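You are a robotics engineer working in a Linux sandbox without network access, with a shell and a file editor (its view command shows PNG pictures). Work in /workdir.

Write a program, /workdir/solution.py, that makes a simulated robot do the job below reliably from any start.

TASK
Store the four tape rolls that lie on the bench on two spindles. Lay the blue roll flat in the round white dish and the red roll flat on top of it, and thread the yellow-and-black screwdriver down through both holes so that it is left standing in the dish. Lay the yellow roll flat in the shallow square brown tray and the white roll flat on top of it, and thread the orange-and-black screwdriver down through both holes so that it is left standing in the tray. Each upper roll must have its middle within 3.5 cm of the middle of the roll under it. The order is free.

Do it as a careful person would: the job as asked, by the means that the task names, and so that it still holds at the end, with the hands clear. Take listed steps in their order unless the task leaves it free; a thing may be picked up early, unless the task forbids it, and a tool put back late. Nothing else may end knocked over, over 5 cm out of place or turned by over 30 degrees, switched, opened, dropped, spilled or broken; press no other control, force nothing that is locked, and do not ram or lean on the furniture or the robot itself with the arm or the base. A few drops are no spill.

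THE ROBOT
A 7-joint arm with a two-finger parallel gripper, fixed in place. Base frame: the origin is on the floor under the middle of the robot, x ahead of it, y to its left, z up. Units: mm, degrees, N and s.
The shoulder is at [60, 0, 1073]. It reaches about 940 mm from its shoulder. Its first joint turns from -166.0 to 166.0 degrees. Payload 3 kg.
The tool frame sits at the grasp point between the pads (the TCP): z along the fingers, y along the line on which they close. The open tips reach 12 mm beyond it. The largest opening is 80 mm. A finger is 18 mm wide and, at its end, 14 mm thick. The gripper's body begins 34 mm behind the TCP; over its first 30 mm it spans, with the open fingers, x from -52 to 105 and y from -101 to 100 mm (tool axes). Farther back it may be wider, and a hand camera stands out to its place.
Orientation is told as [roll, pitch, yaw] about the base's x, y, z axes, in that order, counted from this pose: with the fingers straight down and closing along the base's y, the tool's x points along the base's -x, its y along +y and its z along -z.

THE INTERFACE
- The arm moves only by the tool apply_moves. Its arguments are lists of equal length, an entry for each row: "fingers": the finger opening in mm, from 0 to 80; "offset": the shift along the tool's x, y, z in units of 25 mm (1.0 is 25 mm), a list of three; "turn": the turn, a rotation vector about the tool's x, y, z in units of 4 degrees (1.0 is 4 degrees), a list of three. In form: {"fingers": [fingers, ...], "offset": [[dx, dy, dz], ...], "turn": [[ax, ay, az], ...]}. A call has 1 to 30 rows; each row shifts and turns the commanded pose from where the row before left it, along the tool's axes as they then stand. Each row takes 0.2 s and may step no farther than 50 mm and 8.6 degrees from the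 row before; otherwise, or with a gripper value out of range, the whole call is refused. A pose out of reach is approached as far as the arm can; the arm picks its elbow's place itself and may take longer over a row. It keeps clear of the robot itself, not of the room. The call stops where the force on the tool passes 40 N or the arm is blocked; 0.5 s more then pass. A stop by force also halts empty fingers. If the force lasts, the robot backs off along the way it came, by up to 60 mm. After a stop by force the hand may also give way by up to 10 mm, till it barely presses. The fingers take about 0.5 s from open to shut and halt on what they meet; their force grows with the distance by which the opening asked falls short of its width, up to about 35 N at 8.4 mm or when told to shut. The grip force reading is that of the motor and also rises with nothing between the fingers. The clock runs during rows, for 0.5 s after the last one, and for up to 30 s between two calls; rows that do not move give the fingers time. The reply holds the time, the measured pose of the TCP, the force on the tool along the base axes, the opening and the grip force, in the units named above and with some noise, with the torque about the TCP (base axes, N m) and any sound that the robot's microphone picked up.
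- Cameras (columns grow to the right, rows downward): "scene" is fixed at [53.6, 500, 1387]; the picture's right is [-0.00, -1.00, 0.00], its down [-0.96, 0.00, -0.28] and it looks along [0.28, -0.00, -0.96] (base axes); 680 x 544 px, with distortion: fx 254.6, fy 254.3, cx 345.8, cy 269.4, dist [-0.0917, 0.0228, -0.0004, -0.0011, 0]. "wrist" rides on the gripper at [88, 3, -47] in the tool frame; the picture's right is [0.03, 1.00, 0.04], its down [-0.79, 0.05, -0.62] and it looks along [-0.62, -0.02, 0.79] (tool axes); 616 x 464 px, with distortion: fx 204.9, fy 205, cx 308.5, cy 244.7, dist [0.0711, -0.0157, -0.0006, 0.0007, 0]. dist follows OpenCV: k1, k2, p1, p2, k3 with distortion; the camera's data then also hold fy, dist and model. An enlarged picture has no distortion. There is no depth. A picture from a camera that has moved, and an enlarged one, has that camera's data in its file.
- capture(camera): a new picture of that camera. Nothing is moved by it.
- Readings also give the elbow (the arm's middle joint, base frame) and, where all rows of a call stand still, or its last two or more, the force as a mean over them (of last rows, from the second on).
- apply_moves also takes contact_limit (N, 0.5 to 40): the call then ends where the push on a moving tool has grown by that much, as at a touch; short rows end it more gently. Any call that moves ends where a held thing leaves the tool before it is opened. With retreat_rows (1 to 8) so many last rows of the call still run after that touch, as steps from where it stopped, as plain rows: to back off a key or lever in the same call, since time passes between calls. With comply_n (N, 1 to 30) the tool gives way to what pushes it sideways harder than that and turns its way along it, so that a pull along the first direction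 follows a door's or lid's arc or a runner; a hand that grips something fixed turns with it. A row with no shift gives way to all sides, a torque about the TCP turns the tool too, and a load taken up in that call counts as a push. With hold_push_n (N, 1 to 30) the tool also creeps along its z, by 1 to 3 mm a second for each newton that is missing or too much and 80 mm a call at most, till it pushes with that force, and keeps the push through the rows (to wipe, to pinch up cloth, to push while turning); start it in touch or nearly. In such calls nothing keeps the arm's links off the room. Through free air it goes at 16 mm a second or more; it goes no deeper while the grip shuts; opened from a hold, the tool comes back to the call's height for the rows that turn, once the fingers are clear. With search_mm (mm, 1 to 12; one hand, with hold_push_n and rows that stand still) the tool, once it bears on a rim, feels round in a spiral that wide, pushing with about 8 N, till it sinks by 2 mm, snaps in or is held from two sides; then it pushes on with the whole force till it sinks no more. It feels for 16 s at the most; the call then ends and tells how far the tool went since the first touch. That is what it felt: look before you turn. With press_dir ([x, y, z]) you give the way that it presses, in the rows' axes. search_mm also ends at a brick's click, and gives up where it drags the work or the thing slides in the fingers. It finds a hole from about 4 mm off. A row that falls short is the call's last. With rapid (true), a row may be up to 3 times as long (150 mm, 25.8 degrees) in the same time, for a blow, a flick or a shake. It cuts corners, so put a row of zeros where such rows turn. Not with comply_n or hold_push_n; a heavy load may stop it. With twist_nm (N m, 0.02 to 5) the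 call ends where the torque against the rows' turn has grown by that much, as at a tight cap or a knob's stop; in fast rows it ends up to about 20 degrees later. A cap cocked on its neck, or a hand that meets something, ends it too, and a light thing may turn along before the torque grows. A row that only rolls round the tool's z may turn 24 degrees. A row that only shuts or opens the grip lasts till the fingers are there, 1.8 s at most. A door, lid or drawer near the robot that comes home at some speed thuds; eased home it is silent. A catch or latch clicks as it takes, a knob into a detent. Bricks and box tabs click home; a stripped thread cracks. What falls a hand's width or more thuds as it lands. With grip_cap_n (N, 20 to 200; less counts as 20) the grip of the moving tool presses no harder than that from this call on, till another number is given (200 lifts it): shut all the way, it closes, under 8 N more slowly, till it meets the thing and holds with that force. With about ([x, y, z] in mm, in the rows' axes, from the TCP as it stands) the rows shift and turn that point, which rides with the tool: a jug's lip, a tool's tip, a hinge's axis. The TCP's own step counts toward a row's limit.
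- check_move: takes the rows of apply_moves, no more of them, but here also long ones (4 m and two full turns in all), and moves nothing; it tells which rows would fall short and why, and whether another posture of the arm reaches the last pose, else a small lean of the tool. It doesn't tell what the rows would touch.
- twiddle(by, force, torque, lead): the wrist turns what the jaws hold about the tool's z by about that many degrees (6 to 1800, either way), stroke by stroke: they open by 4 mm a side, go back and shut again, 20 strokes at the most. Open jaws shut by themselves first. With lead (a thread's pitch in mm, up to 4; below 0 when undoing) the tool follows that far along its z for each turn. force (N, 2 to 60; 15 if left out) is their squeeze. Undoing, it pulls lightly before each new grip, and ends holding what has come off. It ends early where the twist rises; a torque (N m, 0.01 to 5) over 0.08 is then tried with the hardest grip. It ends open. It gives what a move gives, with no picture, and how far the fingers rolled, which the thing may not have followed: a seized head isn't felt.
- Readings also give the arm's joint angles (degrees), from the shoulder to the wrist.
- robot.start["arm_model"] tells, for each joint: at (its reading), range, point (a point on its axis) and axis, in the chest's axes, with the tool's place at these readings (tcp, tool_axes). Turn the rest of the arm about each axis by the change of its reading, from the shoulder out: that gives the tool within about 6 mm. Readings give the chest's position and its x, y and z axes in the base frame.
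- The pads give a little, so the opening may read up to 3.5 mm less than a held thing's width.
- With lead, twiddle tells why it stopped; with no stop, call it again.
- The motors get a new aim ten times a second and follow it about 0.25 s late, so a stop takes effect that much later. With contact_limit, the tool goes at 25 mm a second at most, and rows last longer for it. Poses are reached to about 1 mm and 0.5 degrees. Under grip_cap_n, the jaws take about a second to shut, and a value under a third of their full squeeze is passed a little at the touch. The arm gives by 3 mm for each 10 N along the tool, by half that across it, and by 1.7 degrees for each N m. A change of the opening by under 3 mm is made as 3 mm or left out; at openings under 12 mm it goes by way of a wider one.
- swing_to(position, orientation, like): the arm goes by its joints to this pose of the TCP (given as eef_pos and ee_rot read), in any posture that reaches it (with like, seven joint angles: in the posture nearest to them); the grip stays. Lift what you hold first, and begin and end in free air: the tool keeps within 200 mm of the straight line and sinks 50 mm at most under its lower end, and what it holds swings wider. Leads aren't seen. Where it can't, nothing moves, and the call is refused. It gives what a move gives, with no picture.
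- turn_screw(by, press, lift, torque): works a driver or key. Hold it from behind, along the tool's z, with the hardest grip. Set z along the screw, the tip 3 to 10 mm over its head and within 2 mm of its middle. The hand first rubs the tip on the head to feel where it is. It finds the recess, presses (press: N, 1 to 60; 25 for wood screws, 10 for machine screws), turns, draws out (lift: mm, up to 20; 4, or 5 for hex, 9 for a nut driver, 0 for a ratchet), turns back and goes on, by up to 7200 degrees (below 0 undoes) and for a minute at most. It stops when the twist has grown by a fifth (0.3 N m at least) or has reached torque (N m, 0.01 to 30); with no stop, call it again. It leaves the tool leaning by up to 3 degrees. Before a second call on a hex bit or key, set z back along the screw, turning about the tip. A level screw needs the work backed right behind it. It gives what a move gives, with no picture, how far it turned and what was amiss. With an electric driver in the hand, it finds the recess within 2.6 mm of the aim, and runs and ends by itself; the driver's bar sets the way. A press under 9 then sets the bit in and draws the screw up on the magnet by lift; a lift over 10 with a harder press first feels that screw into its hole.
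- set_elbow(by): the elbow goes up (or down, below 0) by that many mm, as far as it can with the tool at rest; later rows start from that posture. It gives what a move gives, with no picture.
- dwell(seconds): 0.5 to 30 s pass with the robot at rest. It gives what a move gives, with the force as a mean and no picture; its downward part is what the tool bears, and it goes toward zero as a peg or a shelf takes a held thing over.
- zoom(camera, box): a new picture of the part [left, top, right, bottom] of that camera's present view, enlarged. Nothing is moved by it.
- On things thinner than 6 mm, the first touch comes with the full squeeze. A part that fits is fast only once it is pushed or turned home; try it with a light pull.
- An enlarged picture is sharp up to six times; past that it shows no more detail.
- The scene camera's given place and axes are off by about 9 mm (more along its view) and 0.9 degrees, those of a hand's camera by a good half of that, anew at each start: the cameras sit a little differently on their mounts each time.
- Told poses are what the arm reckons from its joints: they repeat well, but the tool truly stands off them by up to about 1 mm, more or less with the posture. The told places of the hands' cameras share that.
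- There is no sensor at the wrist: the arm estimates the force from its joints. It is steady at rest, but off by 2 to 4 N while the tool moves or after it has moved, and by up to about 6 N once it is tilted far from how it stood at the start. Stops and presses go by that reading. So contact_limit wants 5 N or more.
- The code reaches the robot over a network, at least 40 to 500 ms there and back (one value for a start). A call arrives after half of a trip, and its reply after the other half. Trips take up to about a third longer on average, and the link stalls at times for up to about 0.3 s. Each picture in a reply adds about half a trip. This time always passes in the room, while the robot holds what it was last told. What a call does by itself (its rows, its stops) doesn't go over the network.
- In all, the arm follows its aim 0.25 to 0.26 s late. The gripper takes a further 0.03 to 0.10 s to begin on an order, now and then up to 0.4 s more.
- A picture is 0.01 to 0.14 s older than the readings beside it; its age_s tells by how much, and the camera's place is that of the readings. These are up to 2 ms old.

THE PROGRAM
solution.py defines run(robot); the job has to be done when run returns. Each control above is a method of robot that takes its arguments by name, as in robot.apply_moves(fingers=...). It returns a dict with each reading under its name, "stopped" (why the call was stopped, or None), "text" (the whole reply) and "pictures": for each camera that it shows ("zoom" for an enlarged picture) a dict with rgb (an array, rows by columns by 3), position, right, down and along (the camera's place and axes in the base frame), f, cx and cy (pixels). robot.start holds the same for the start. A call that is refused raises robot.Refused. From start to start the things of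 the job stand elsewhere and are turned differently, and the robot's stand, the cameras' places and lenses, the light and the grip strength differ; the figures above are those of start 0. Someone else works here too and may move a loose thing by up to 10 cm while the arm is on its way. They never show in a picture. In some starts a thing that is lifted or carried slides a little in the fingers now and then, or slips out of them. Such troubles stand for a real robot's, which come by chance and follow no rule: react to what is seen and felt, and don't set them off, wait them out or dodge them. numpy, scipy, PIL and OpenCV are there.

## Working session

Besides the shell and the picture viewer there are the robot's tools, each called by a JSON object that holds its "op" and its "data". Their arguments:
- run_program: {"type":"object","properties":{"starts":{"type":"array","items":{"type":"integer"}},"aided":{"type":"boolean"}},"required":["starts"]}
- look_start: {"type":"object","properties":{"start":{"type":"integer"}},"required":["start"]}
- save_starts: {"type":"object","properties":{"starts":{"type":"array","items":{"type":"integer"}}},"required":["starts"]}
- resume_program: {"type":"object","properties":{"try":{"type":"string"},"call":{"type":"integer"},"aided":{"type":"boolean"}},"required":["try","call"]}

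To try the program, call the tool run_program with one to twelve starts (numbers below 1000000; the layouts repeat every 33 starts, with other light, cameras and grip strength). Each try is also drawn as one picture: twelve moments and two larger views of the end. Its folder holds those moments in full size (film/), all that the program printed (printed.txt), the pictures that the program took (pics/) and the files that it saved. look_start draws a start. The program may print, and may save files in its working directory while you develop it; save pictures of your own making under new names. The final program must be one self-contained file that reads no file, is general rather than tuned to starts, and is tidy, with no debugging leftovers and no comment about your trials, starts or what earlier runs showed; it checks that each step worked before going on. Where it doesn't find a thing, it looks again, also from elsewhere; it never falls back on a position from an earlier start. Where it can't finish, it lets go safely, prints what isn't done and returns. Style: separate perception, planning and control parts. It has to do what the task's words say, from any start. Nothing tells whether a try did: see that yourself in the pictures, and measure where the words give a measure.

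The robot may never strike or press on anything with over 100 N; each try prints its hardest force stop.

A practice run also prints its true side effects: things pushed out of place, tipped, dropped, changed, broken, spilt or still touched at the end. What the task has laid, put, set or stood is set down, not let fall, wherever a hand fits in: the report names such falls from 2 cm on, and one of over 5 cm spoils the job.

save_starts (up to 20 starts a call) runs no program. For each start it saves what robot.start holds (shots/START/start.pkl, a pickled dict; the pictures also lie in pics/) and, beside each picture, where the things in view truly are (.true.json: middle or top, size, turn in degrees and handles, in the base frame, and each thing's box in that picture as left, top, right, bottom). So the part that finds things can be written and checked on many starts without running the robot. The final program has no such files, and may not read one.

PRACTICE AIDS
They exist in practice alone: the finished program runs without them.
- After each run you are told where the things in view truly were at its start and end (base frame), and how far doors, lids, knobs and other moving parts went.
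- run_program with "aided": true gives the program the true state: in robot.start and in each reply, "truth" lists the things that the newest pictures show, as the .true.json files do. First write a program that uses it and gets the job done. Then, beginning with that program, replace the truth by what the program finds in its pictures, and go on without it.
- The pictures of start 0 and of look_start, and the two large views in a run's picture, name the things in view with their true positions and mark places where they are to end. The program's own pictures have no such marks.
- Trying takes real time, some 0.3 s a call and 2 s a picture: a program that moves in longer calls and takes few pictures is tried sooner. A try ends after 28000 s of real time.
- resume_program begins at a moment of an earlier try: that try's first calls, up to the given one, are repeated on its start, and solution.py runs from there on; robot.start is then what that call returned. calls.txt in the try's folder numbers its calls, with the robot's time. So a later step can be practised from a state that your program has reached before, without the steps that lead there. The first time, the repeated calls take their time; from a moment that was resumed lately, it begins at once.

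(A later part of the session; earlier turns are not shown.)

```bash
cd /workdir && cat src/c_kin.py src/d_plan.py
```

```text
# ======================================================================================
# Planning
# ======================================================================================

class Kinematics:
    """The arm's model, evaluated for many postures at once."""

    def __init__(self, start):
        model = start["arm_model"]
        chest = Frame(start["chest position"], np.array(start["chest axes"]).T)
        self.home = np.array(model["at"])
        self.limits = np.array(model["range"])
        self.points = chest.place(model["point"])
        self.axes = unit(np.array(model["axis"]) @ chest.axes.T)
        self.tool = chest @ Frame(model["tcp"], np.array(model["tool_axes"]).T)
        self.shoulder, elbow, wrist = self.points[[0, 3, 5]]
        bend = np.degrees(np.arccos(unit(elbow - self.shoulder) @ unit(wrist - elbow)))
        self.limits[3, 0] = self.home[3] - bend + 2.0      # the elbow never goes past straight

    def azimuth(self, point):
        return bearing(np.asarray(point[:3]) - self.shoulder)

    def forward(self, joints):
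        """Tool positions, tool axes, joint points and joint axes of postures [n, 7]."""
        rotation = np.tile(np.eye(3), (len(joints), 1, 1))
        shift = np.zeros((len(joints), 3))
        points, axes = [], []
        for point, axis, angle in zip(self.points, self.axes, (joints - self.home).T):
            points.append(rotation @ point + shift)
            axes.append(rotation @ axis)
            rotation = rotation @ turn(angle[:, None] * axis)
            shift = points[-1] - rotation @ point
        return (rotation @ self.tool.origin + shift, rotation @ self.tool.axes,
                np.stack(points, 1), np.stack(axes, 1))

    def follow(self, joints, poses):
        """Postures reached from `joints` by the least motion, and by how much each falls short."""
        lever = 200.0
        wanted = pose_axes(poses)
        for rounds_left in (3, 2, 1, 0):
            position, axes, joint_points, joint_axes = self.forward(joints)
            twist = Rotation.from_matrix(wanted @ axes.transpose(0, 2, 1)).as_rotvec()
            error = np.hstack([poses[:, :3] - position, lever * twist])
            if not rounds_left:
                break
            jacobian = np.concatenate([np.cross(joint_axes, position[:, None] - joint_points),
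                                       lever * joint_axes], 2)
            normal = jacobian.transpose(0, 2, 1) @ jacobian + 60.0 * np.eye(6)
            step = np.degrees(jacobian @ np.linalg.solve(normal, error[..., None]))[..., 0]
            step /= np.maximum(np.abs(step).max(1, keepdims=True) / 15.0, 1.0)
            joints = np.clip(joints + step, *self.limits.T)
        return joints, np.linalg.norm(error, axis=1)

    def room(self, joints):
        """How far each posture is from the nearest end of a joint's range, the straight elbow aside."""
        room = np.abs(joints[..., None] - self.limits)
        room[:, 3, 0] = np.inf
        return room.min((1, 2))

    def wrist_and_forearm(self, joints):
        """Spheres [n, m, 4] round the wrist and forearm, and the reach that is left in the arm."""
        _, _, points, axes = self.forward(joints)
        elbow, wrist, along, side = points[:, 3], points[:, 5], axes[:, 4], axes[:, 5]
        layout = np.array([(0, 0, 58), (0, 45, 58), (0, 85, 56), (70, 80, 54), (140, 55, 58),
                           (210, 15, 66), (290, 0, 66)], float)
        centres = (wrist[:, None] - layout[:, :1] * along[:, None] + layout[:, 1:2] * side[:, None])
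        radii = np.broadcast_to(layout[:, 2:], centres.shape[:2] + (1,))
        spare = (np.linalg.norm(elbow - self.shoulder, axis=1) + np.linalg.norm(wrist - elbow, axis=1)
                 - np.linalg.norm(wrist - self.shoulder, axis=1))
        return np.concatenate([centres, radii], 2), spare


HAND_SPHERES = np.array(                                    # x, y, z, radius in the tool frame
    [(0, y, -52, 18) for y in np.linspace(-84, 84, 8)]
    + [(0, y, -72, 32) for y in np.linspace(-71, 71, 5)]
    + [(-37, y, -53, 16) for y in (-25, 0, 25)]
    + [(100, 0, -60, 25), (65, 0, -90, 18)]                 # camera and bracket
    + [(0, 0, -125, 52), (0, 50, -130, 40), (0, -50, -130, 40), (0, 0, -190, 54), (0, 0, -250, 54)],
    float)

CAMERA = np.array([88.0, 0.0, -47.0])                       # roughly, in the tool frame

ROLL_GRIP_DEPTH = 14.0      # of the TCP under a roll's upper face
DRIVER_GRIP = 37.0          # of the TCP from a screwdriver's butt
DRIVER_LEAN = 14.0          # the most that a screwdriver is meant to lean when it is let go
ROLL_OPENING, ROLL_RELEASE, DRIVER_OPENING, DRIVER_RELEASE = 38.0, 27.0, 45.0, 62.0

Option = namedtuple("Option", "cost poses")
Load = namedtuple("Load", "name frame")                     # a held thing, in the tool frame


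def finger_spheres(opening):
    return np.array([(0, side * (opening / 2 + out), z, radius) for side in (-1, 1)
                     for out, z, radius in ((6, 3, 9), (9, -11, 11), (12, -25, 14))], float)


def grip_sizes(name, station):
    """The thickness of a thing and the opening to grip it with; `station` is the grip's x in its frame."""
    return (16.0, ROLL_OPENING) if name in ROLLS else (5.5, 17.0) if station > HANDLE_LENGTH[name] else (31.0, DRIVER_OPENING)


def thing_spheres(name, frame):
    """A roll or a screwdriver as spheres."""
    if name in DRIVERS:
        handle = HANDLE_LENGTH[name]
        stations = np.append(np.linspace(15, handle - 10, 6), np.linspace(handle + 12, DRIVER_LENGTH[name] - 3, 6))
        middles, radii = np.outer(stations, heading(0.0)), np.repeat([HANDLE_RADIUS + 1, SHAFT_RADIUS + 1], 6)
    else:
        middles = np.vstack([circle(ROLL_RADIUS - 7, height, 12)[0] for height in (8, ROLL_HEIGHT - 8)])
        radii = np.full(len(middles), 8.0)
    return np.column_stack([frame.place(middles), radii])


def columns(name, frame):
    """A thing as upright cylinders: x, y, height of the top, radius."""
    if name in DRIVERS:
        spheres = thing_spheres(name, frame)
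        return spheres + spheres[:, 3:] * [0, 0, 1, 0]
    if name == TRAY:
        steps = np.linspace(-1, 1, 13)
        rim = [(a, b) for a in steps for b in steps if max(abs(a), abs(b)) == 1] * (TRAY_HALF - 2.5)
        return np.array([(*frame.place([x, y, TRAY_HEIGHT]), 3.0) for x, y in rim])
    if name == DISH:
        return np.array([(*frame.place(DISH_HEIGHT * UP), DISH_RADIUS)])
    sin, cos = np.sin(np.radians(frame.tilt())), abs(frame.axes[2, 2])
    top = frame.place(ROLL_HEIGHT / 2 * UP) + (ROLL_HEIGHT / 2 * cos + ROLL_RADIUS * sin) * UP
    return np.array([(*top, ROLL_RADIUS + 5 * sin)])


def carried(spheres, poses):
    """Spheres of the tool frame at each of the poses."""
    middles = spheres[:, :3] @ pose_axes(poses).transpose(0, 2, 1) + poses[:, None, :3]
    return np.concatenate([middles, np.broadcast_to(spheres[:, 3:], (*middles.shape[:2], 1))], 2)


def corrected(pose, name, before, after):
    """The pose, moved as the thing's frame has been."""
    if name in ROLLS:
        return shifted(pose, middle_of(name, after) - middle_of(name, before))
    swing = wrap(bearing(after.axes[:, 0]) - bearing(before.axes[:, 0]))
    return np.array([*after.place(before.local(pose[:3])), pose[3] + swing, *pose[4:]])


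def compensated(pose, before, after):
    """The pose that puts a load where `pose` would have, had it not slid in the fingers."""
    return frame_pose(pose_frame(pose) @ before.frame @ after.frame.inverse(), pose[3])


class Planner:
    """Chooses grips and paths that the arm can follow and that keep it clear of the things."""

    def __init__(self, kinematics, scene, arm):
        self.kinematics, self.scene, self.arm = kinematics, scene, arm

    # ---- judging candidates ----

    def _gaps(self, spheres, obstacles, floor):
        """Least distance of spheres [n, m, 4] from upright cylinders and from a level over the bench."""
        gaps = (spheres[..., 2] - spheres[..., 3]).min(1) - self.scene.bench - floor
        if len(obstacles):
            offset = np.float32(spheres[:, :, None, :3]) - np.float32(obstacles[:, :3])
            beside, above = np.hypot(offset[..., 0], offset[..., 1]) - np.float32(obstacles[:, 3]), offset[..., 2]
            distance = np.hypot(hinge(beside), hinge(above)) + np.minimum(np.maximum(beside, above), 0)
            gaps = np.minimum(gaps, (distance.min(2) - spheres[..., 3]).min(1))
        return gaps

    def _tall_gaps(self, spheres):
        distances = self.scene.tall.query(spheres[..., :3], eps=0.05, distance_upper_bound=170.0)[0]
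        return (np.minimum(distances, 999.0) - spheres[..., 3]).min(1)

    def _brink(self, points):
        """Cost of holding a thing where, if it slipped, it would come down at these points."""
        inside = np.maximum(self.scene.front.local(points)[..., 0], -20.0)
        return hinge(110 - inside) + 4 * hinge(50 - inside)

    def _obstacles(self, without=()):
        parts = [columns(name, frame) for name, frame in self.scene.things.items() if name not in without]
        return np.vstack(parts) if parts else np.zeros((0, 4))

    def _judge(self, paths, opening=None, touching=(), in_transit=False, clutter=CLUTTER_HEIGHT):
        """Cost of each path [n, waypoints, 6]; infinite where the arm could not follow it.

        Fingers and load may come near the things named in `touching`. Unless the paths are for
        transit, the way to their first waypoint only sets the arm's posture.
        """
        solid, avoided = self._obstacles(), self._obstacles(touching)
        tips = finger_spheres(self.arm.width if opening is None else opening)
        if self.arm.load:
            tips = np.vstack([tips, thing_spheres(*self.arm.load)])

        def clearances(poses, links):
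            body, ends = np.concatenate([carried(HAND_SPHERES, poses), links], 1), carried(tips, poses)
            return np.array([self._gaps(body, solid, clutter),
                             self._gaps(ends, avoided, clutter if in_transit else -30.0),
                             self._tall_gaps(np.concatenate([body, ends], 1))])

        least = np.array([[-6.0], [-6.0], [-20.0]])
        if in_transit:
            links = self.kinematics.wrist_and_forearm(self.arm.joints[None])[0]
            least = np.minimum(least, clearances(self.arm.pose[None], links) - 1)
        joints = np.tile(self.arm.joints, (len(paths), 1))
        corners = np.concatenate([np.tile(self.arm.pose, (len(paths), 1, 1)), paths], 1)
        worst, summed = np.zeros((2, len(paths)))
        for leg in range(paths.shape[1]):
            start, change = corners[:, leg], corners[:, leg + 1] - corners[:, leg]
            lengths = np.maximum(np.linalg.norm(change[:, :3], axis=1), 2.4 * np.abs(change[:, 3:]).max(1))
            steps = int(lengths.max() / 35) + 1
            for step in range(1, steps + 1):
                poses = start + change * step / steps
                joints, short = self.kinematics.follow(joints, poses)
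                if not (in_transit or leg or step == steps):
                    continue
                links, spare = self.kinematics.wrist_and_forearm(joints)
                body, ends, tall = gaps = clearances(poses, links)
                cost = (3 * hinge(35 - body) + 30 * hinge(5 - body)
                        + 4 * hinge((25 if in_transit else 15) - ends) + 30 * hinge(2 - ends)
                        + 0.5 * hinge(100 - tall) + 4 * hinge(40 - tall) + 20 * hinge(10 - tall)
                        + 3 * hinge(20 - self.kinematics.room(joints)) + 4 * hinge(15 - spare))
                if self.arm.load:
                    cost += self._brink(poses[:, :3]) / 3
                summed += cost * lengths / steps / 300
                worst = np.maximum(worst, np.where((short < 1.5) & (gaps > least).all(0), cost, np.inf))
        return worst + summed

    def _best(self, options, purpose, limit=np.inf, **conditions):
        paths = np.array([option.poses for option in options])
        costs = self._judge(paths, **conditions) + [option.cost for option in options]
        note_plan(self, purpose, costs, paths)  #DEV
        if not costs.min() < limit:
            raise OutOfReach(f"there is no clear way to {purpose}")
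        return paths[np.argmin(costs)]

    def _yaws(self, point, step=15.0):
        return np.round(self.kinematics.azimuth(point) / step) * step + np.arange(-120.0, 211.0, step)

    def _turning(self, pose):
        return np.abs(pose[3:] - self.arm.pose[3:]).sum() / 12

    # ---- paths and viewpoints ----

    def route(self, goal):
        """Waypoints from the present pose to `goal`, no higher than they need to be."""
        start, shoulder = self.arm.pose, self.kinematics.shoulder
        direct = np.array([[goal]])
        if self._judge(direct, in_transit=True)[0] < 10:
            return direct[0]
        options = [Option(0.0, [start, goal, goal])]
        for rise, inward, (early, late) in product((0, 30, 70, 120, 190), (0, 60, 140, 240),
                                                   ((0, 1), (0.5, 1), (1, 1), (0, 0.5))):
            vias = []
            for end, share in ((start, early), (goal, late)):
                pull = min(inward, hinge(level_distance(end, shoulder) - 400))
                position = end[:3] - pull * heading(self.kinematics.azimuth(end))
                position[2] = max(start[2], goal[2]) + rise
                vias.append(np.append(position, start[3:] + share * (goal[3:] - start[3:])))
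            options.append(Option(5 + rise / 4 + inward / 10 + 4 * (early + 1 - late), [*vias, goal]))
        return self._best(options, "travel", in_transit=True)

    def station(self, azimuth):
        """Poses high over the bench: one to survey it from, and three beside that one for depth."""
        options = []
        for radius, aside in product((505, 460, 410, 360), (0, -7, 7)):
            yaw = azimuth + aside
            first = make_pose(self.kinematics.shoulder + radius * heading(yaw) + 140 * UP, yaw, -3.0)
            options.append(Option((505 - radius) / 2 + 2 * abs(aside),
                                  [first] + [shifted(first, 45 * heading(yaw + way)) for way in (-60, 0, 60)]))
        return self._best(options, "survey the bench")

    def rest_pose(self):
        """A pose in free air at which the upper arm stands upright, so that it can turn about itself."""
        options = []
        for aside, (radius, height) in product((0, -15, 15, -30, 30), ((545, -30), (515, -90), (565, 30))):
            yaw = self.kinematics.azimuth(self.arm.pose) + aside
            options.append(Option(abs(aside) / 3 + abs(height + 30) / 6,
                                  [make_pose(self.kinematics.shoulder + radius * heading(yaw) + height * UP, yaw)]))
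        return self._best(options, "straighten the arm")[0]

    def viewpoint(self, target, distance, yaws=None, pitches=(0.0,), roll=0.0, limit=np.inf):
        """A pose from which the hand camera sees `target` past the fingers and their load."""
        load, aside = self.arm.load, 0.0
        if load and load.name in ROLLS:
            aside = -0.4 * distance * np.sign(load.frame.origin[1])
        options = []
        yaws = self._yaws(target) if yaws is None else wrap(yaws, self.kinematics.azimuth(target) + 45)
        for yaw, pitch, slope, farther in product(yaws, pitches, (0.2, 0.45) if load else (0.45, 0.7), (0, 70)):
            pose = make_pose(target, yaw, pitch, roll)
            pose[:3] -= pose_axes(pose) @ [CAMERA[0] - slope * (distance + farther - CAMERA[2]), aside, distance + farther]
            cost = self._turning(pose) + np.linalg.norm(pose[:3] - self.arm.pose[:3]) / 20 + farther / 3
            options.append(Option(cost + abs(pitch - pitches[0]), [pose]))
        return self._best(options, "get a view", limit)[0]

    # ---- rolls ----

    def _pinches(self, roll):
        """Paths [yaw, kind of grip] from a pose to look from down to a pinch of the roll's wall."""
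        axis = roll.axes[:, 2]
        lean = Rotation.align_vectors(axis, UP)[0].as_matrix()
        middle = roll.place((ROLL_HEIGHT - ROLL_GRIP_DEPTH) * UP)
        yaws, paths = self._yaws(middle), []
        for yaw, side, pitch in product(yaws, (-1, 1), (0, 12, 24, -8, -14)):
            axes = lean @ pose_axes(make_pose(middle, yaw, pitch))
            grip = frame_pose(Frame(middle + side * WALL_MIDDLE * axes[:, 1], axes), yaw)
            paths.append([shifted(grip, 36 * axis - 45 * axes[:, 2]), shifted(grip, 36 * axis), grip])
        return np.reshape(paths, (len(yaws), -1, 3, 6))

    def roll_grip(self, name):
        """Poses to look from, to pause just over the roll and to pinch it, such that it can be set down too."""
        paths = self._pinches(self.scene.things[name])
        later = np.zeros(paths.shape[1])
        if BELOW[name] in self.scene.things:
            onward = self._pinches(Frame(self.scene.seat(name)))
            costs = self._judge(onward.reshape(-1, 3, 6), ROLL_RELEASE, THINGS).reshape(onward.shape[:2])
            later = np.minimum(costs.min(0), 2000) + np.abs(onward[0, :, 0, 5])
        middle = middle_of(name, self.scene.things[name])
        swung = middle + 1.5 * (paths[:, :, -1, :3] - middle)       # a slipping roll swings past its pinch
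        options = [Option(cost + self._turning(path[0]), path)
                   for cost, path in zip((later + self._brink(swung)).ravel(), paths.reshape(-1, 3, 6))]
        return self._best(options, f"grip the {name}", opening=ROLL_OPENING, touching=[name])

    def flat_pose(self, place, yaw):
        """The pose near that yaw at which the held thing lies flat on a surface at `place`."""
        name, held = self.arm.load
        rest = lying(name, 0 * UP)
        base = held @ rest.inverse() @ Frame(middle_of(name, rest) * [1, 1, 0])
        axes = pose_axes(make_pose(place, yaw))
        axes = Rotation.align_vectors(UP, axes @ base.axes[:, 2])[0].as_matrix() @ axes
        return frame_pose(Frame(place - axes @ base.origin, axes), yaw)

    def set_down(self, places, touching=()):
        """For the best of the places: poses to see it from, over it, with the held thing lying there, and withdrawn."""
        options = []
        for place in places:
            hover = max(self.scene.bench + CLUTTER_HEIGHT + 25 - place[2], 45.0)
            for yaw in self._yaws(place, 10.0):
                pose = self.flat_pose(place, yaw)
                over = shifted(pose, hover * UP)
                past = unit((place - pose_frame(pose).place(CAMERA)) * [1, 1, 0])
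                for cost, offset in ((0, 45 * past), (10, 55 * UP)):
                    options.append(Option(cost + self._turning(pose), [shifted(over, offset), over, pose, shifted(pose, 80 * UP)]))
        return self._best(options, f"set the {self.arm.load.name} down", opening=self.arm.width + 11, touching=touching)

    # ---- screwdrivers ----

    def driver_grip(self, name):
        """Poses to look from, to pause just over the handle, and to grip it with the camera at its butt."""
        driver = self.scene.things[name]
        point = driver.place([DRIVER_GRIP, 0, 0])
        yaw = wrap(bearing(driver.axes[:, 0]), self.kinematics.azimuth(point) + 45)
        slope = -np.degrees(np.arcsin(driver.axes[2, 0]))
        options = []
        for pitch, roll, inward in product((0, -4, 4), (0, 4, -4, 8, -8), (0, 20)):
            grip = make_pose(point, yaw, slope + pitch, roll)
            back = -pose_axes(grip)[:, 2]
            grip = shifted(grip, (2 + abs(roll) / 4) * back)
            look = shifted(grip, 95 * back - inward * heading(self.kinematics.azimuth(point)))
            options.append(Option(4 * abs(pitch) + 4 * abs(roll) + inward / 2, [look, shifted(grip, 35 * back), grip]))
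        return self._best(options, f"grip the {name}", opening=DRIVER_OPENING, touching=[name])

    def driver_fetch(self, name):
        """For a screwdriver that lies too far or awkwardly: any grip that will do to shift it."""
        driver, handle = self.scene.things[name], HANDLE_LENGTH[name]
        options = []
        for station, flip, pitch, roll in product((22, 42, 60, handle - 14, handle + 16), (0, 180),
                                                  (0, 15, 30, 38), range(0, 37, 3)):
            point = driver.place([station, 0, 0])
            azimuth = self.kinematics.azimuth(point)
            yaw = wrap(bearing(driver.axes[:, 0]) + flip, azimuth + 45)
            grip = make_pose(point, yaw, pitch, roll * np.sign(np.sin(np.radians(azimuth - yaw))))
            slant = np.radians([roll, pitch])
            lowest = ((grip_sizes(name, station)[1] / 2 + 14) * np.sin(slant[0])
                      + (12 * np.cos(slant[1]) + 9 * np.sin(slant[1])) * np.cos(slant[0]))
            back = -pose_axes(grip)[:, 2]
            shy = hinge(self.scene.bench + 1.5 + lowest - point[2]) / back[2]
            grip = shifted(grip, shy * back)
            cost = 8 * shy + 2 * roll + pitch / 2 + abs(station - 55) / 3 + 25 * (station > handle)
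            options.append(Option(cost, [shifted(grip, 90 * back - 15 * heading(azimuth)),
                                         shifted(grip, 32 * back), grip]))
        return self._best(options, f"reach the {name}", opening=DRIVER_OPENING, touching=[name], clutter=-10.0)

    def driver_shift(self):
        """Poses that take the held screwdriver, just off the bench, to where it can be gripped well."""
        name, held = self.arm.load
        middle = middle_of(name, self.arm.frame @ held)
        way = (min(self.scene.roomy_places, key=lambda place: level_distance(place, middle)) - middle) * [1, 1, 0]
        raised = shifted(self.arm.pose, 6 * UP)
        obstacles = self._obstacles()
        options = []
        for share, swing in product(np.linspace(0, 1, 9), range(-90, 91, 15)):
            goal = raised.copy()
            goal[:3] = middle + share * way + turn(swing * UP) @ (raised[:3] - middle)
            goal[3] += swing
            moved = pose_frame(goal) @ held
            point = moved.place([DRIVER_GRIP, 0, 0])
            twist = wrap(bearing(moved.axes[:, 0]) - self.kinematics.azimuth(point) - 45)
            gap = self._gaps(thing_spheres(name, moved)[None], obstacles, -50)[0]
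            cost = (5 * hinge(level_distance(point, self.kinematics.shoulder) - 750) + 10 * hinge(abs(twist) - 130)
                    + 10 * hinge(40 - gap) + abs(swing) + share * np.linalg.norm(way) / 4)
            options.append(Option(cost, [raised, goal]))
        return self._best(options, f"shift the {name}", clutter=-10.0)

    def driver_pose(self, tip, yaw, lean, toward):
        """The pose near that yaw at which the held screwdriver stands on `tip` and leans that way."""
        name, held = self.arm.load
        axes = pose_axes(make_pose(tip, yaw, 90.0))
        wanted = -np.sin(np.radians(lean)) * heading(toward) - np.cos(np.radians(lean)) * UP
        axes = Rotation.align_vectors(wanted, axes @ held.axes[:, 0])[0].as_matrix() @ axes
        return frame_pose(Frame(tip - axes @ held.place([DRIVER_LENGTH[name], 0, 0]), axes), yaw)

    def threading(self):
        """Poses with the tip over the bore and on its floor, leant to the rim, withdrawn, and raised."""
        name = self.arm.load.name
        floor, rim = self.scene.bore(name)
        depth = rim[2] - floor[2]
        thickness = COLLAR_RADIUS if depth > DRIVER_LENGTH[name] - HANDLE_LENGTH[name] else SHAFT_RADIUS
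        options = []
        for yaw, aside in product(self._yaws(floor, 10.0), (0, -50, 50, -90, 90)):
            toward = yaw + 180 + aside
            play = BORE_RADIUS - thickness - 0.5 + (rim - floor) @ heading(toward)
            lean = min(np.degrees(np.arctan(play / depth)), DRIVER_LEAN)
            tip = floor + (play - depth * np.tan(np.radians(lean))) * heading(toward)
            over = self.driver_pose(rim + 25 * UP, yaw, 4.0, toward)
            standing, leant = (self.driver_pose(tip, yaw, angle, toward) for angle in (4.0, lean))
            withdrawn = shifted(leant, 40 * heading(yaw) + 25 * UP)
            options.append(Option(self._turning(over) + abs(aside) / 4,
                                  [over, standing, leant, withdrawn, shifted(withdrawn, 70 * UP)]))
        return self._best(options, f"thread the {name}", opening=DRIVER_RELEASE, touching=SPINDLE_OF[name])
```

```bash
cd /workdir && cat src/e_ctrl.py src/f_job.py
```

```text
# ======================================================================================
# Control
# ======================================================================================

class Slipped(Exception):
    """The held thing has left the fingers; `frame` is where it was last."""

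    def __init__(self, name, frame):
        super().__init__(f"the {name} has slipped out of the fingers")
        self.name, self.frame = name, frame


class Arm:
    """The robot's calls, in terms of tool poses."""

    def __init__(self, robot):
        self.robot = robot
        self.load = None
        self._read(robot.start, 0.0)
        self.opening = min(self.width, 80.0)

    def _read(self, reply, near_yaw):
        axes = Rotation.from_euler("xyz", reply["ee_rot"], degrees=True).as_matrix() @ FINGERS_DOWN
        self.frame = Frame(reply["eef_pos"], axes)
        self.pose = frame_pose(self.frame, near_yaw)
        self.joints = np.array(reply["joint angles"], float)
        self.width = float(reply["width"])

    def _call(self, control, near_yaw, **arguments):
        """Returns why the robot stopped, if it did."""
        try:
            reply = control(**arguments)
        except self.robot.Refused as refusal:
            raise Setback(f"a move was refused: {refusal}") from refusal
        self._read(reply, near_yaw)
        return reply["stopped"]

    def _apply(self, poses, **options):
        """One call with a row for each pose."""
        frames = [self.frame, *map(pose_frame, poses)]
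        steps = [here.inverse() @ there for here, there in zip(frames, frames[1:])]
        return self._call(self.robot.apply_moves, (self.pose[3] + poses[-1][3]) / 2,
                          fingers=[float(self.opening)] * len(steps),
                          offset=[(step.origin / 25).tolist() for step in steps],
                          turn=[(Rotation.from_matrix(step.axes).as_rotvec(degrees=True) / 4).tolist() for step in steps],
                          **options)

    def _follow(self, waypoints, stride, **options):
        """Along straight lines, `stride` mm a row; returns why the robot stopped, if it did."""
        poses, start, stopped = [], self.pose, None
        for goal in waypoints:
            change = goal - start
            rows = int(max(np.linalg.norm(change[:3]) / stride, np.abs(change[3:]).sum() / min(8.0, stride / 4 + 1))) + 1
            poses += [start + change * (row + 1) / rows for row in range(rows)]
            start = goal
        while poses and not stopped:
            stopped, poses = self._apply(poses[:30], **options), poses[30:]
            if self.load and stopped:
                self.pause(0.5)
            self._check_load()
        return stopped

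    def _check_load(self):
        if self.load and self.width < 1.5:
            (name, held), self.load = self.load, None
            raise Slipped(name, self.frame @ held)

    def move(self, *waypoints, stride=None):
        """Through free air."""
        stopped = self._follow(waypoints, stride or (25.0 if self.load else 40.0))
        if stopped:
            raise Setback(f"a move was cut short: {stopped}")
        if np.abs(self.pose - waypoints[-1]).max() > 6:
            raise Setback("the arm fell short of a pose")

    def feel(self, *waypoints, stride=5.0, force=7.0):
        """Slowly, stopping at a touch; returns whether there was one."""
        return bool(self._follow(waypoints, stride, contact_limit=force))

    def pause(self, seconds):
        self._call(self.robot.dwell, self.pose[3], seconds=seconds)

    def twisted(self):
        """Whether the arm has drifted into a posture in which it would soon meet the ends of its joints."""
        return self.joints[1] < 0 or abs(self.joints[2]) > 35

    def untwist(self):
        """Raises the elbow and turns the upper arm straight, with the tool at rest."""
        self._call(self.robot.set_elbow, self.pose[3], by=300)
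        note('untwist', self.joints, self.pose.round())  #DEV
        swivel, lean, twist, *others = self.joints.tolist()
        self._call(self.robot.swing_to, self.pose[3], position=self.frame.origin.tolist(),
                   orientation=Rotation.from_matrix(self.frame.axes @ FINGERS_DOWN).as_euler("xyz", degrees=True).tolist(),
                   like=[wrap(swivel + twist), float(lean * np.cos(np.radians(twist))), 0.0, *others])
        note('untwisted', self.joints, self.pose.round())  #DEV

    def grip(self, opening):
        self.opening = opening
        self._apply([self.pose] * 3)

    def shot(self):
        """A picture of the hand camera, with the palm and the fingers as its screens."""
        picture = self.robot.capture(camera="wrist")["pictures"]["wrist"]
        screens = [[(x, y, z) for y in (-100, 100) for x, z in ((-52, -36), (-18, -33), (18, -35), (30, -50), (-52, -50))]]
        for side in (-1, 1):
            screens.append([(x, side * (self.width / 2 + y), z) for x in (-11, 11)
                            for y, z in ((-2, 14), (15, 14), (29, -34), (-2, -34))])
        return Shot(picture, [self.frame.place(corners) for corners in screens])


# ======================================================================================
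# The job
# ======================================================================================

STATION_SPACING = 29.0      # in azimuth, between the places from which the bench is surveyed
CALIBRATION_VIEWS = ((-70, 0, 20), (10, 0, -25), (95, 0, -22), (170, 25, 0))    # yaw, pitch, roll
ORDER = tuple(name for layer in list(zip(*SPINDLES))[1:] for name in layer)
MOST_ATTEMPTS = 7           # for each thing


class Observer:
    """Takes the hand camera to where it sees what the job needs to know."""

    def __init__(self, arm, scene, planner):
        self.arm, self.scene, self.planner = arm, scene, planner
        self.azimuth = planner.kinematics.azimuth
        azimuths = self.azimuth(arm.pose) + STATION_SPACING * np.arange(-9, 10)
        self.stations = list(azimuths[np.abs(azimuths) < 140])

    def travel(self, pose):
        self.arm.move(*self.planner.route(pose))

    def view(self):
        """A new view; it also tells how the load lies in the fingers, and leaves out what that hides."""
        shot = self.arm.shot()
        if self.arm.load:
            name, held = self.arm.load
            held = refit_held(name, held, self.arm.frame, self.scene.view(Shot(shot.picture, shot.screens[:1])))
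            self.arm.load = Load(name, held)
            shot.screens.append(outline(name, self.arm.frame @ held))
        return self.scene.view(shot)

    def straighten_arm(self):
        if self.arm.twisted():
            with suppress(Setback):
                self.travel(self.planner.rest_pose())
                self.arm.untwist()

    # ---- at the beginning ----

    def survey(self):
        """Finds the bench, the things and the tall obstacles, and calibrates the camera."""
        self.arm.opening = 0.0
        series = self._visit_stations()
        self.straighten_arm()
        self.scene.calibrate([shots[0] for shots in series] + self._slanted_shots())
        self.scene.take_stock(series)

    def _visit_stations(self):
        """A series of shots from each station that is near a thing; from further ones while any is missing."""
        waiting, series, first = list(self.stations), [], self.azimuth(self.arm.pose)
        while waiting:
            found = np.array([self.azimuth(middle_of(*thing)) for thing in self.scene.things.items()] or [first])
            near = [station for station in waiting if np.abs(found - station).min() < 0.7 * STATION_SPACING]
            if not near and len(self.scene.things) == len(THINGS):
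                break
            station = min(near or waiting,
                          key=lambda station: abs(station - (self.azimuth(self.arm.pose) if near else found.mean())))
            waiting.remove(station)
            with suppress(Setback):
                series.append([self._shot_from(pose) for pose in self.planner.station(station)])
                self.scene.add_station(series[-1])
        return series

    def _slanted_shots(self):
        middles = np.array([middle_of(*thing) for thing in self.scene.things.items() if thing[0] in ROUND_THINGS])
        if not len(middles):
            return []
        target = min(middles, key=lambda middle: np.linalg.norm(middles - middle, axis=1).mean()
                     + level_distance(middle, self.planner.kinematics.shoulder))
        shots = []
        for yaw, pitch, roll in CALIBRATION_VIEWS:
            with suppress(Setback):
                yaws = self.azimuth(target) + yaw + np.array([0, -15, 15, -30, 30])
                shots.append(self._shot_from(self.planner.viewpoint(target, 220, yaws, [pitch], roll, limit=150)))
        return shots

    def _shot_from(self, pose):
        self.travel(pose)
        return self.arm.shot()

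    # ---- during the work ----

    def look_at(self, target, yaws=None):
        if self.arm.load and self.arm.load.name in DRIVERS:
            self.travel(self.planner.viewpoint(target, 240, yaws, (50, 30, 10)))
        else:
            self.travel(self.planner.viewpoint(target, 170, yaws, (-15, -5, 5)))
        return self.view()

    def find(self, name):
        """Searches for a thing that isn't where it was: round that place, then all over the bench."""
        self.scene.forget(name)
        place = self.arm.pose[:3]
        if self.scene.last_seen[name]:
            place = np.append(middle_of(name, self.scene.last_seen[name])[:2], self.scene.bench + 100)
            for turned in (-40, 40, 120):
                with suppress(Setback):
                    view = self.look_at(place, self.azimuth(place) + turned + np.array([0, -15, 15]))
                    if self.scene.update(name, view, radius=200.0):
                        return
        for station in sorted(self.stations, key=lambda station: abs(station - self.azimuth(place)))[:6]:
            with suppress(Setback):
                self.travel(self.planner.station(station)[0])
                view = self.view()
                if self.scene.update(name, view, ahead_of(view), SURVEY_RADIUS):
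                    return
        raise Setback(f"the {name} is nowhere to be seen")

    def watch(self, name, view=None):
        """Looks at a thing until it is seen at rest; returns whether it is still where it was."""
        first = self.scene.things[name]
        for _ in range(8):
            before = self.scene.things[name]
            if not self.scene.update(name, view or self.view()):
                self.find(name)
                return False
            if displacement(name, before, self.scene.things[name]) < 6:
                break
            view = None
        return displacement(name, first, self.scene.things[name]) < 6


class Job:
    """Brings one thing after the other to its place, and looks to see that it is there."""

    def __init__(self, robot):
        self.arm = Arm(robot)
        self.scene = Scene(robot.start["pictures"]["scene"]["position"], self.arm.pose[2] - 200)
        self.planner = Planner(Kinematics(robot.start), self.scene, self.arm)
        self.observer = Observer(self.arm, self.scene, self.planner)
        self.attempts = Counter()

    def run(self):
        self.observer.survey()
        while name := self._next() or self._next_after_inspection():
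            self.attempts[name] += 1
            note('STEP', name, self.attempts[name])  #DEV
            self._attempt(self._bring, name)

    def finish(self):
        """Leaves the hand empty and clear; returns the things that are not in their places."""
        for step in (self._put_aside, self._lower_and_let_go):
            if self.arm.load:
                self._attempt(step)
        self._attempt(self._stand_back)
        return [name for name in ORDER if not self.scene.in_place(name)]

    def _next(self):
        for name in ORDER:
            ready = BELOW[name] not in BELOW or self.scene.in_place(BELOW[name])
            if ready and not self.scene.in_place(name) and self.attempts[name] < MOST_ATTEMPTS:
                return name
        return None

    def _next_after_inspection(self):
        for spindle in reversed(SPINDLES):
            self._attempt(self._inspect, spindle)
        return self._next()

    def _attempt(self, step, *arguments):
        try:
            step(*arguments)
        except Slipped as slip:
            print(f"Setback: {slip}.")
            note('SLIP', slip)  #DEV
            self.scene.forget(slip.name, slip.frame)
        except Setback as setback:
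            print(f"Setback: {setback}.")
            note('SETBACK', setback, self.arm.pose.round())  #DEV
            if step != self._back_off:
                self._attempt(self._back_off)

    def _back_off(self):
        if self.arm.pose[2] < self.scene.bench + 330:
            self.arm.feel(shifted(self.arm.pose, 50 * UP - 10 * heading(self.observer.azimuth(self.arm.pose))), force=10)

    def _stand_back(self):
        self.observer.travel(self.planner.station(self.observer.azimuth(self.arm.pose))[0])

    def _inspect(self, spindle):
        """Looks at what can be seen of a spindle: its top roll and its screwdriver."""
        stack = [name for name in spindle[:3] if self.scene.in_place(name)]
        if stack and not self.arm.load:
            self.arm.opening = 0.0
            yaws = None
            if self.scene.in_place(spindle.driver):     # not from where its butt points
                yaws = bearing(-self.scene.things[spindle.driver].axes[:, 0]) + np.arange(-80, 81, 20)
            view = self.observer.look_at(middle_of(stack[-1], self.scene.things[stack[-1]]) + 20 * UP, yaws)
            for name in (stack[-1], spindle.driver):
                if self.scene.in_place(name) and not self.observer.watch(name, view):
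                    view = None

    def _bring(self, name):
        if self.arm.load and (self.arm.load.name != name or self.attempts[name] % 2):
            self._put_aside()
        if BELOW[name] not in self.scene.things:
            self.observer.find(BELOW[name])
        if not self.arm.load:
            if name not in self.scene.things:
                self.observer.find(name)
            if self.scene.in_place(name):
                return
            for other in dict.fromkeys(self.scene.lying_on(name) + self.scene.lying_on(BELOW[name])):
                if other != name:
                    self._pick_up(other)
                    self._put_aside()
            self._pick_up(name)
        if name in ROLLS:
            self._lay(name)
        else:
            self._thread(name)

    # ---- taking ----

    def _pick_up(self, name):
        self.observer.straighten_arm()
        if name in ROLLS:
            self._seize(name, self.planner.roll_grip)
        else:
            try:
                self._seize(name, self.planner.driver_grip)
            except OutOfReach:
                self._fetch(name)
                self._seize(name, self.planner.driver_grip)
        if self.arm.feel(*self.way_back, force=12):
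            raise Setback(f"the {name} has caught on something")

    def _seize(self, name, plan):
        """Comes down on a thing, following it if it moves, and closes the fingers on it."""
        arm, things = self.arm, self.scene.things
        for _ in range(6):
            planned = things[name]
            look, above, grip = plan(name)
            thickness, opening = grip_sizes(name, planned.local(grip[:3])[0])
            arm.opening = opening
            self.observer.travel(look)
            if self.observer.watch(name):
                arm.move(corrected(above, name, planned, things[name]), stride=20)
                if self.observer.watch(name):
                    break
        else:
            raise Setback(f"the {name} does not stay where it is")
        above, grip = (corrected(pose, name, planned, things[name]) for pose in (above, grip))
        self.way_back = above, look
        arm.feel(above, grip, stride=4)
        if np.linalg.norm(arm.pose[:3] - grip[:3]) < 4:
            arm.grip(0.0)
            if abs(arm.width - thickness) < thickness / 4 + 2.5:
                arm.load = Load(name, arm.frame.inverse() @ things[name])
                self.scene.forget(name)
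                return
            note('width', arm.width)  #DEV
            arm.grip(opening)
        arm.move(above, look, stride=18)
        raise Setback(f"the fingers have missed the {name}")

    def _fetch(self, name):
        """Shifts a screwdriver to where it can be gripped for threading."""
        self._seize(name, self.planner.driver_fetch)
        self.arm.feel(*self.planner.driver_shift(), force=10)
        self.arm.feel(shifted(self.arm.pose, -8 * UP), stride=1.5, force=5)
        self._let_go()
        self.arm.move(shifted(self.arm.pose, -90 * self.arm.frame.axes[:, 2]), stride=20)
        self.observer.watch(name)

    # ---- leaving ----

    def _let_go(self):
        (name, held), self.arm.load = self.arm.load, None
        self.scene.things[name] = self.arm.frame @ held
        self.arm.grip(self.arm.width + 11)

    def _lay(self, name):
        touching = [other for other in SPINDLE_OF[name] if other != TRAY]
        for _ in range(6):
            self._check_below(name)
            self.observer.travel(self.planner.set_down([self.scene.seat(name)], touching)[0])
            if self.observer.watch(BELOW[name]):
                return self._set_down(self.scene.seat(name))
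        raise Setback(f"the {BELOW[name]} does not stay where it is")

    def _check_below(self, name):
        if not self.scene.in_place(BELOW[name]):
            raise Setback(f"the {BELOW[name]} is no longer in its place")

    def _put_aside(self):
        look, _, lying_there, _ = self.planner.set_down(self.scene.roomy_places)
        self.observer.travel(look)
        self.observer.view()
        self._set_down(min(self.scene.roomy_places, key=lambda place: level_distance(place, lying_there)))

    def _set_down(self, place):
        arm, name = self.arm, self.arm.load.name
        pose = self.planner.flat_pose(place, arm.pose[3])
        arm.move(shifted(pose, 42 * UP), stride=18)
        if arm.feel(shifted(pose, 8 * UP)):
            raise Setback(f"something is in the way of the {name}")
        touched = arm.feel(shifted(pose, 0.3 * UP), stride=1.5, force=5)
        note('down', touched, (arm.pose - pose).round(1))  #DEV
        self._let_go()
        arm.move(shifted(arm.pose, 80 * UP), stride=20)
        self.observer.watch(name)

    def _lower_and_let_go(self):
        self.arm.feel(shifted(self.arm.pose, (self.scene.bench - self.arm.pose[2]) * UP), force=6)
        self._let_go()
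        self.arm.move(shifted(self.arm.pose, -60 * self.arm.frame.axes[:, 2]), stride=15)

    def _thread(self, name):
        arm = self.arm
        for _ in range(6):
            self._check_below(name)
            yaws = self.planner.threading()[0, 3] + np.arange(-30, 31, 15)
            if self.observer.watch(BELOW[name], self.observer.look_at(self.scene.bore(name)[1], yaws)):
                break
        else:
            raise Setback(f"the {BELOW[name]} does not stay where it is")
        over, standing, leant, *away = self.planner.threading()
        planned = arm.load
        self.observer.travel(over)
        self.observer.view()
        over, entered = (compensated(pose, planned, arm.load) for pose in (over, shifted(standing, 14 * UP)))
        if arm.feel(over, entered):
            arm.move(over, stride=15)
            raise Setback(f"the {name} has missed the holes")
        self.observer.view()
        standing, release = (compensated(pose, planned, arm.load) for pose in (standing, leant))
        if not arm.feel(shifted(standing, 14 * UP), shifted(standing, -12 * UP), stride=1.5, force=5):
            arm.move(over, stride=15)
            raise Setback(f"the {name} has found no floor to stand on")
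        note('down', (arm.pose - standing).round(1))  #DEV
        arm.move(shifted(release, (arm.pose[2] - standing[2] + 0.3) * UP), stride=4)
        self._let_go()
        arm.grip(DRIVER_RELEASE)
        arm.move(*(pose + release - leant for pose in away), stride=15)
        self._inspect(SPINDLE_OF[name])


def run(robot):
    job = Job(robot)
    try:
        job.run()
    finally:
        missing = job.finish()
        print("Not in place: " + ", ".join(missing) + "." if missing else "Both spindles are complete.")
```

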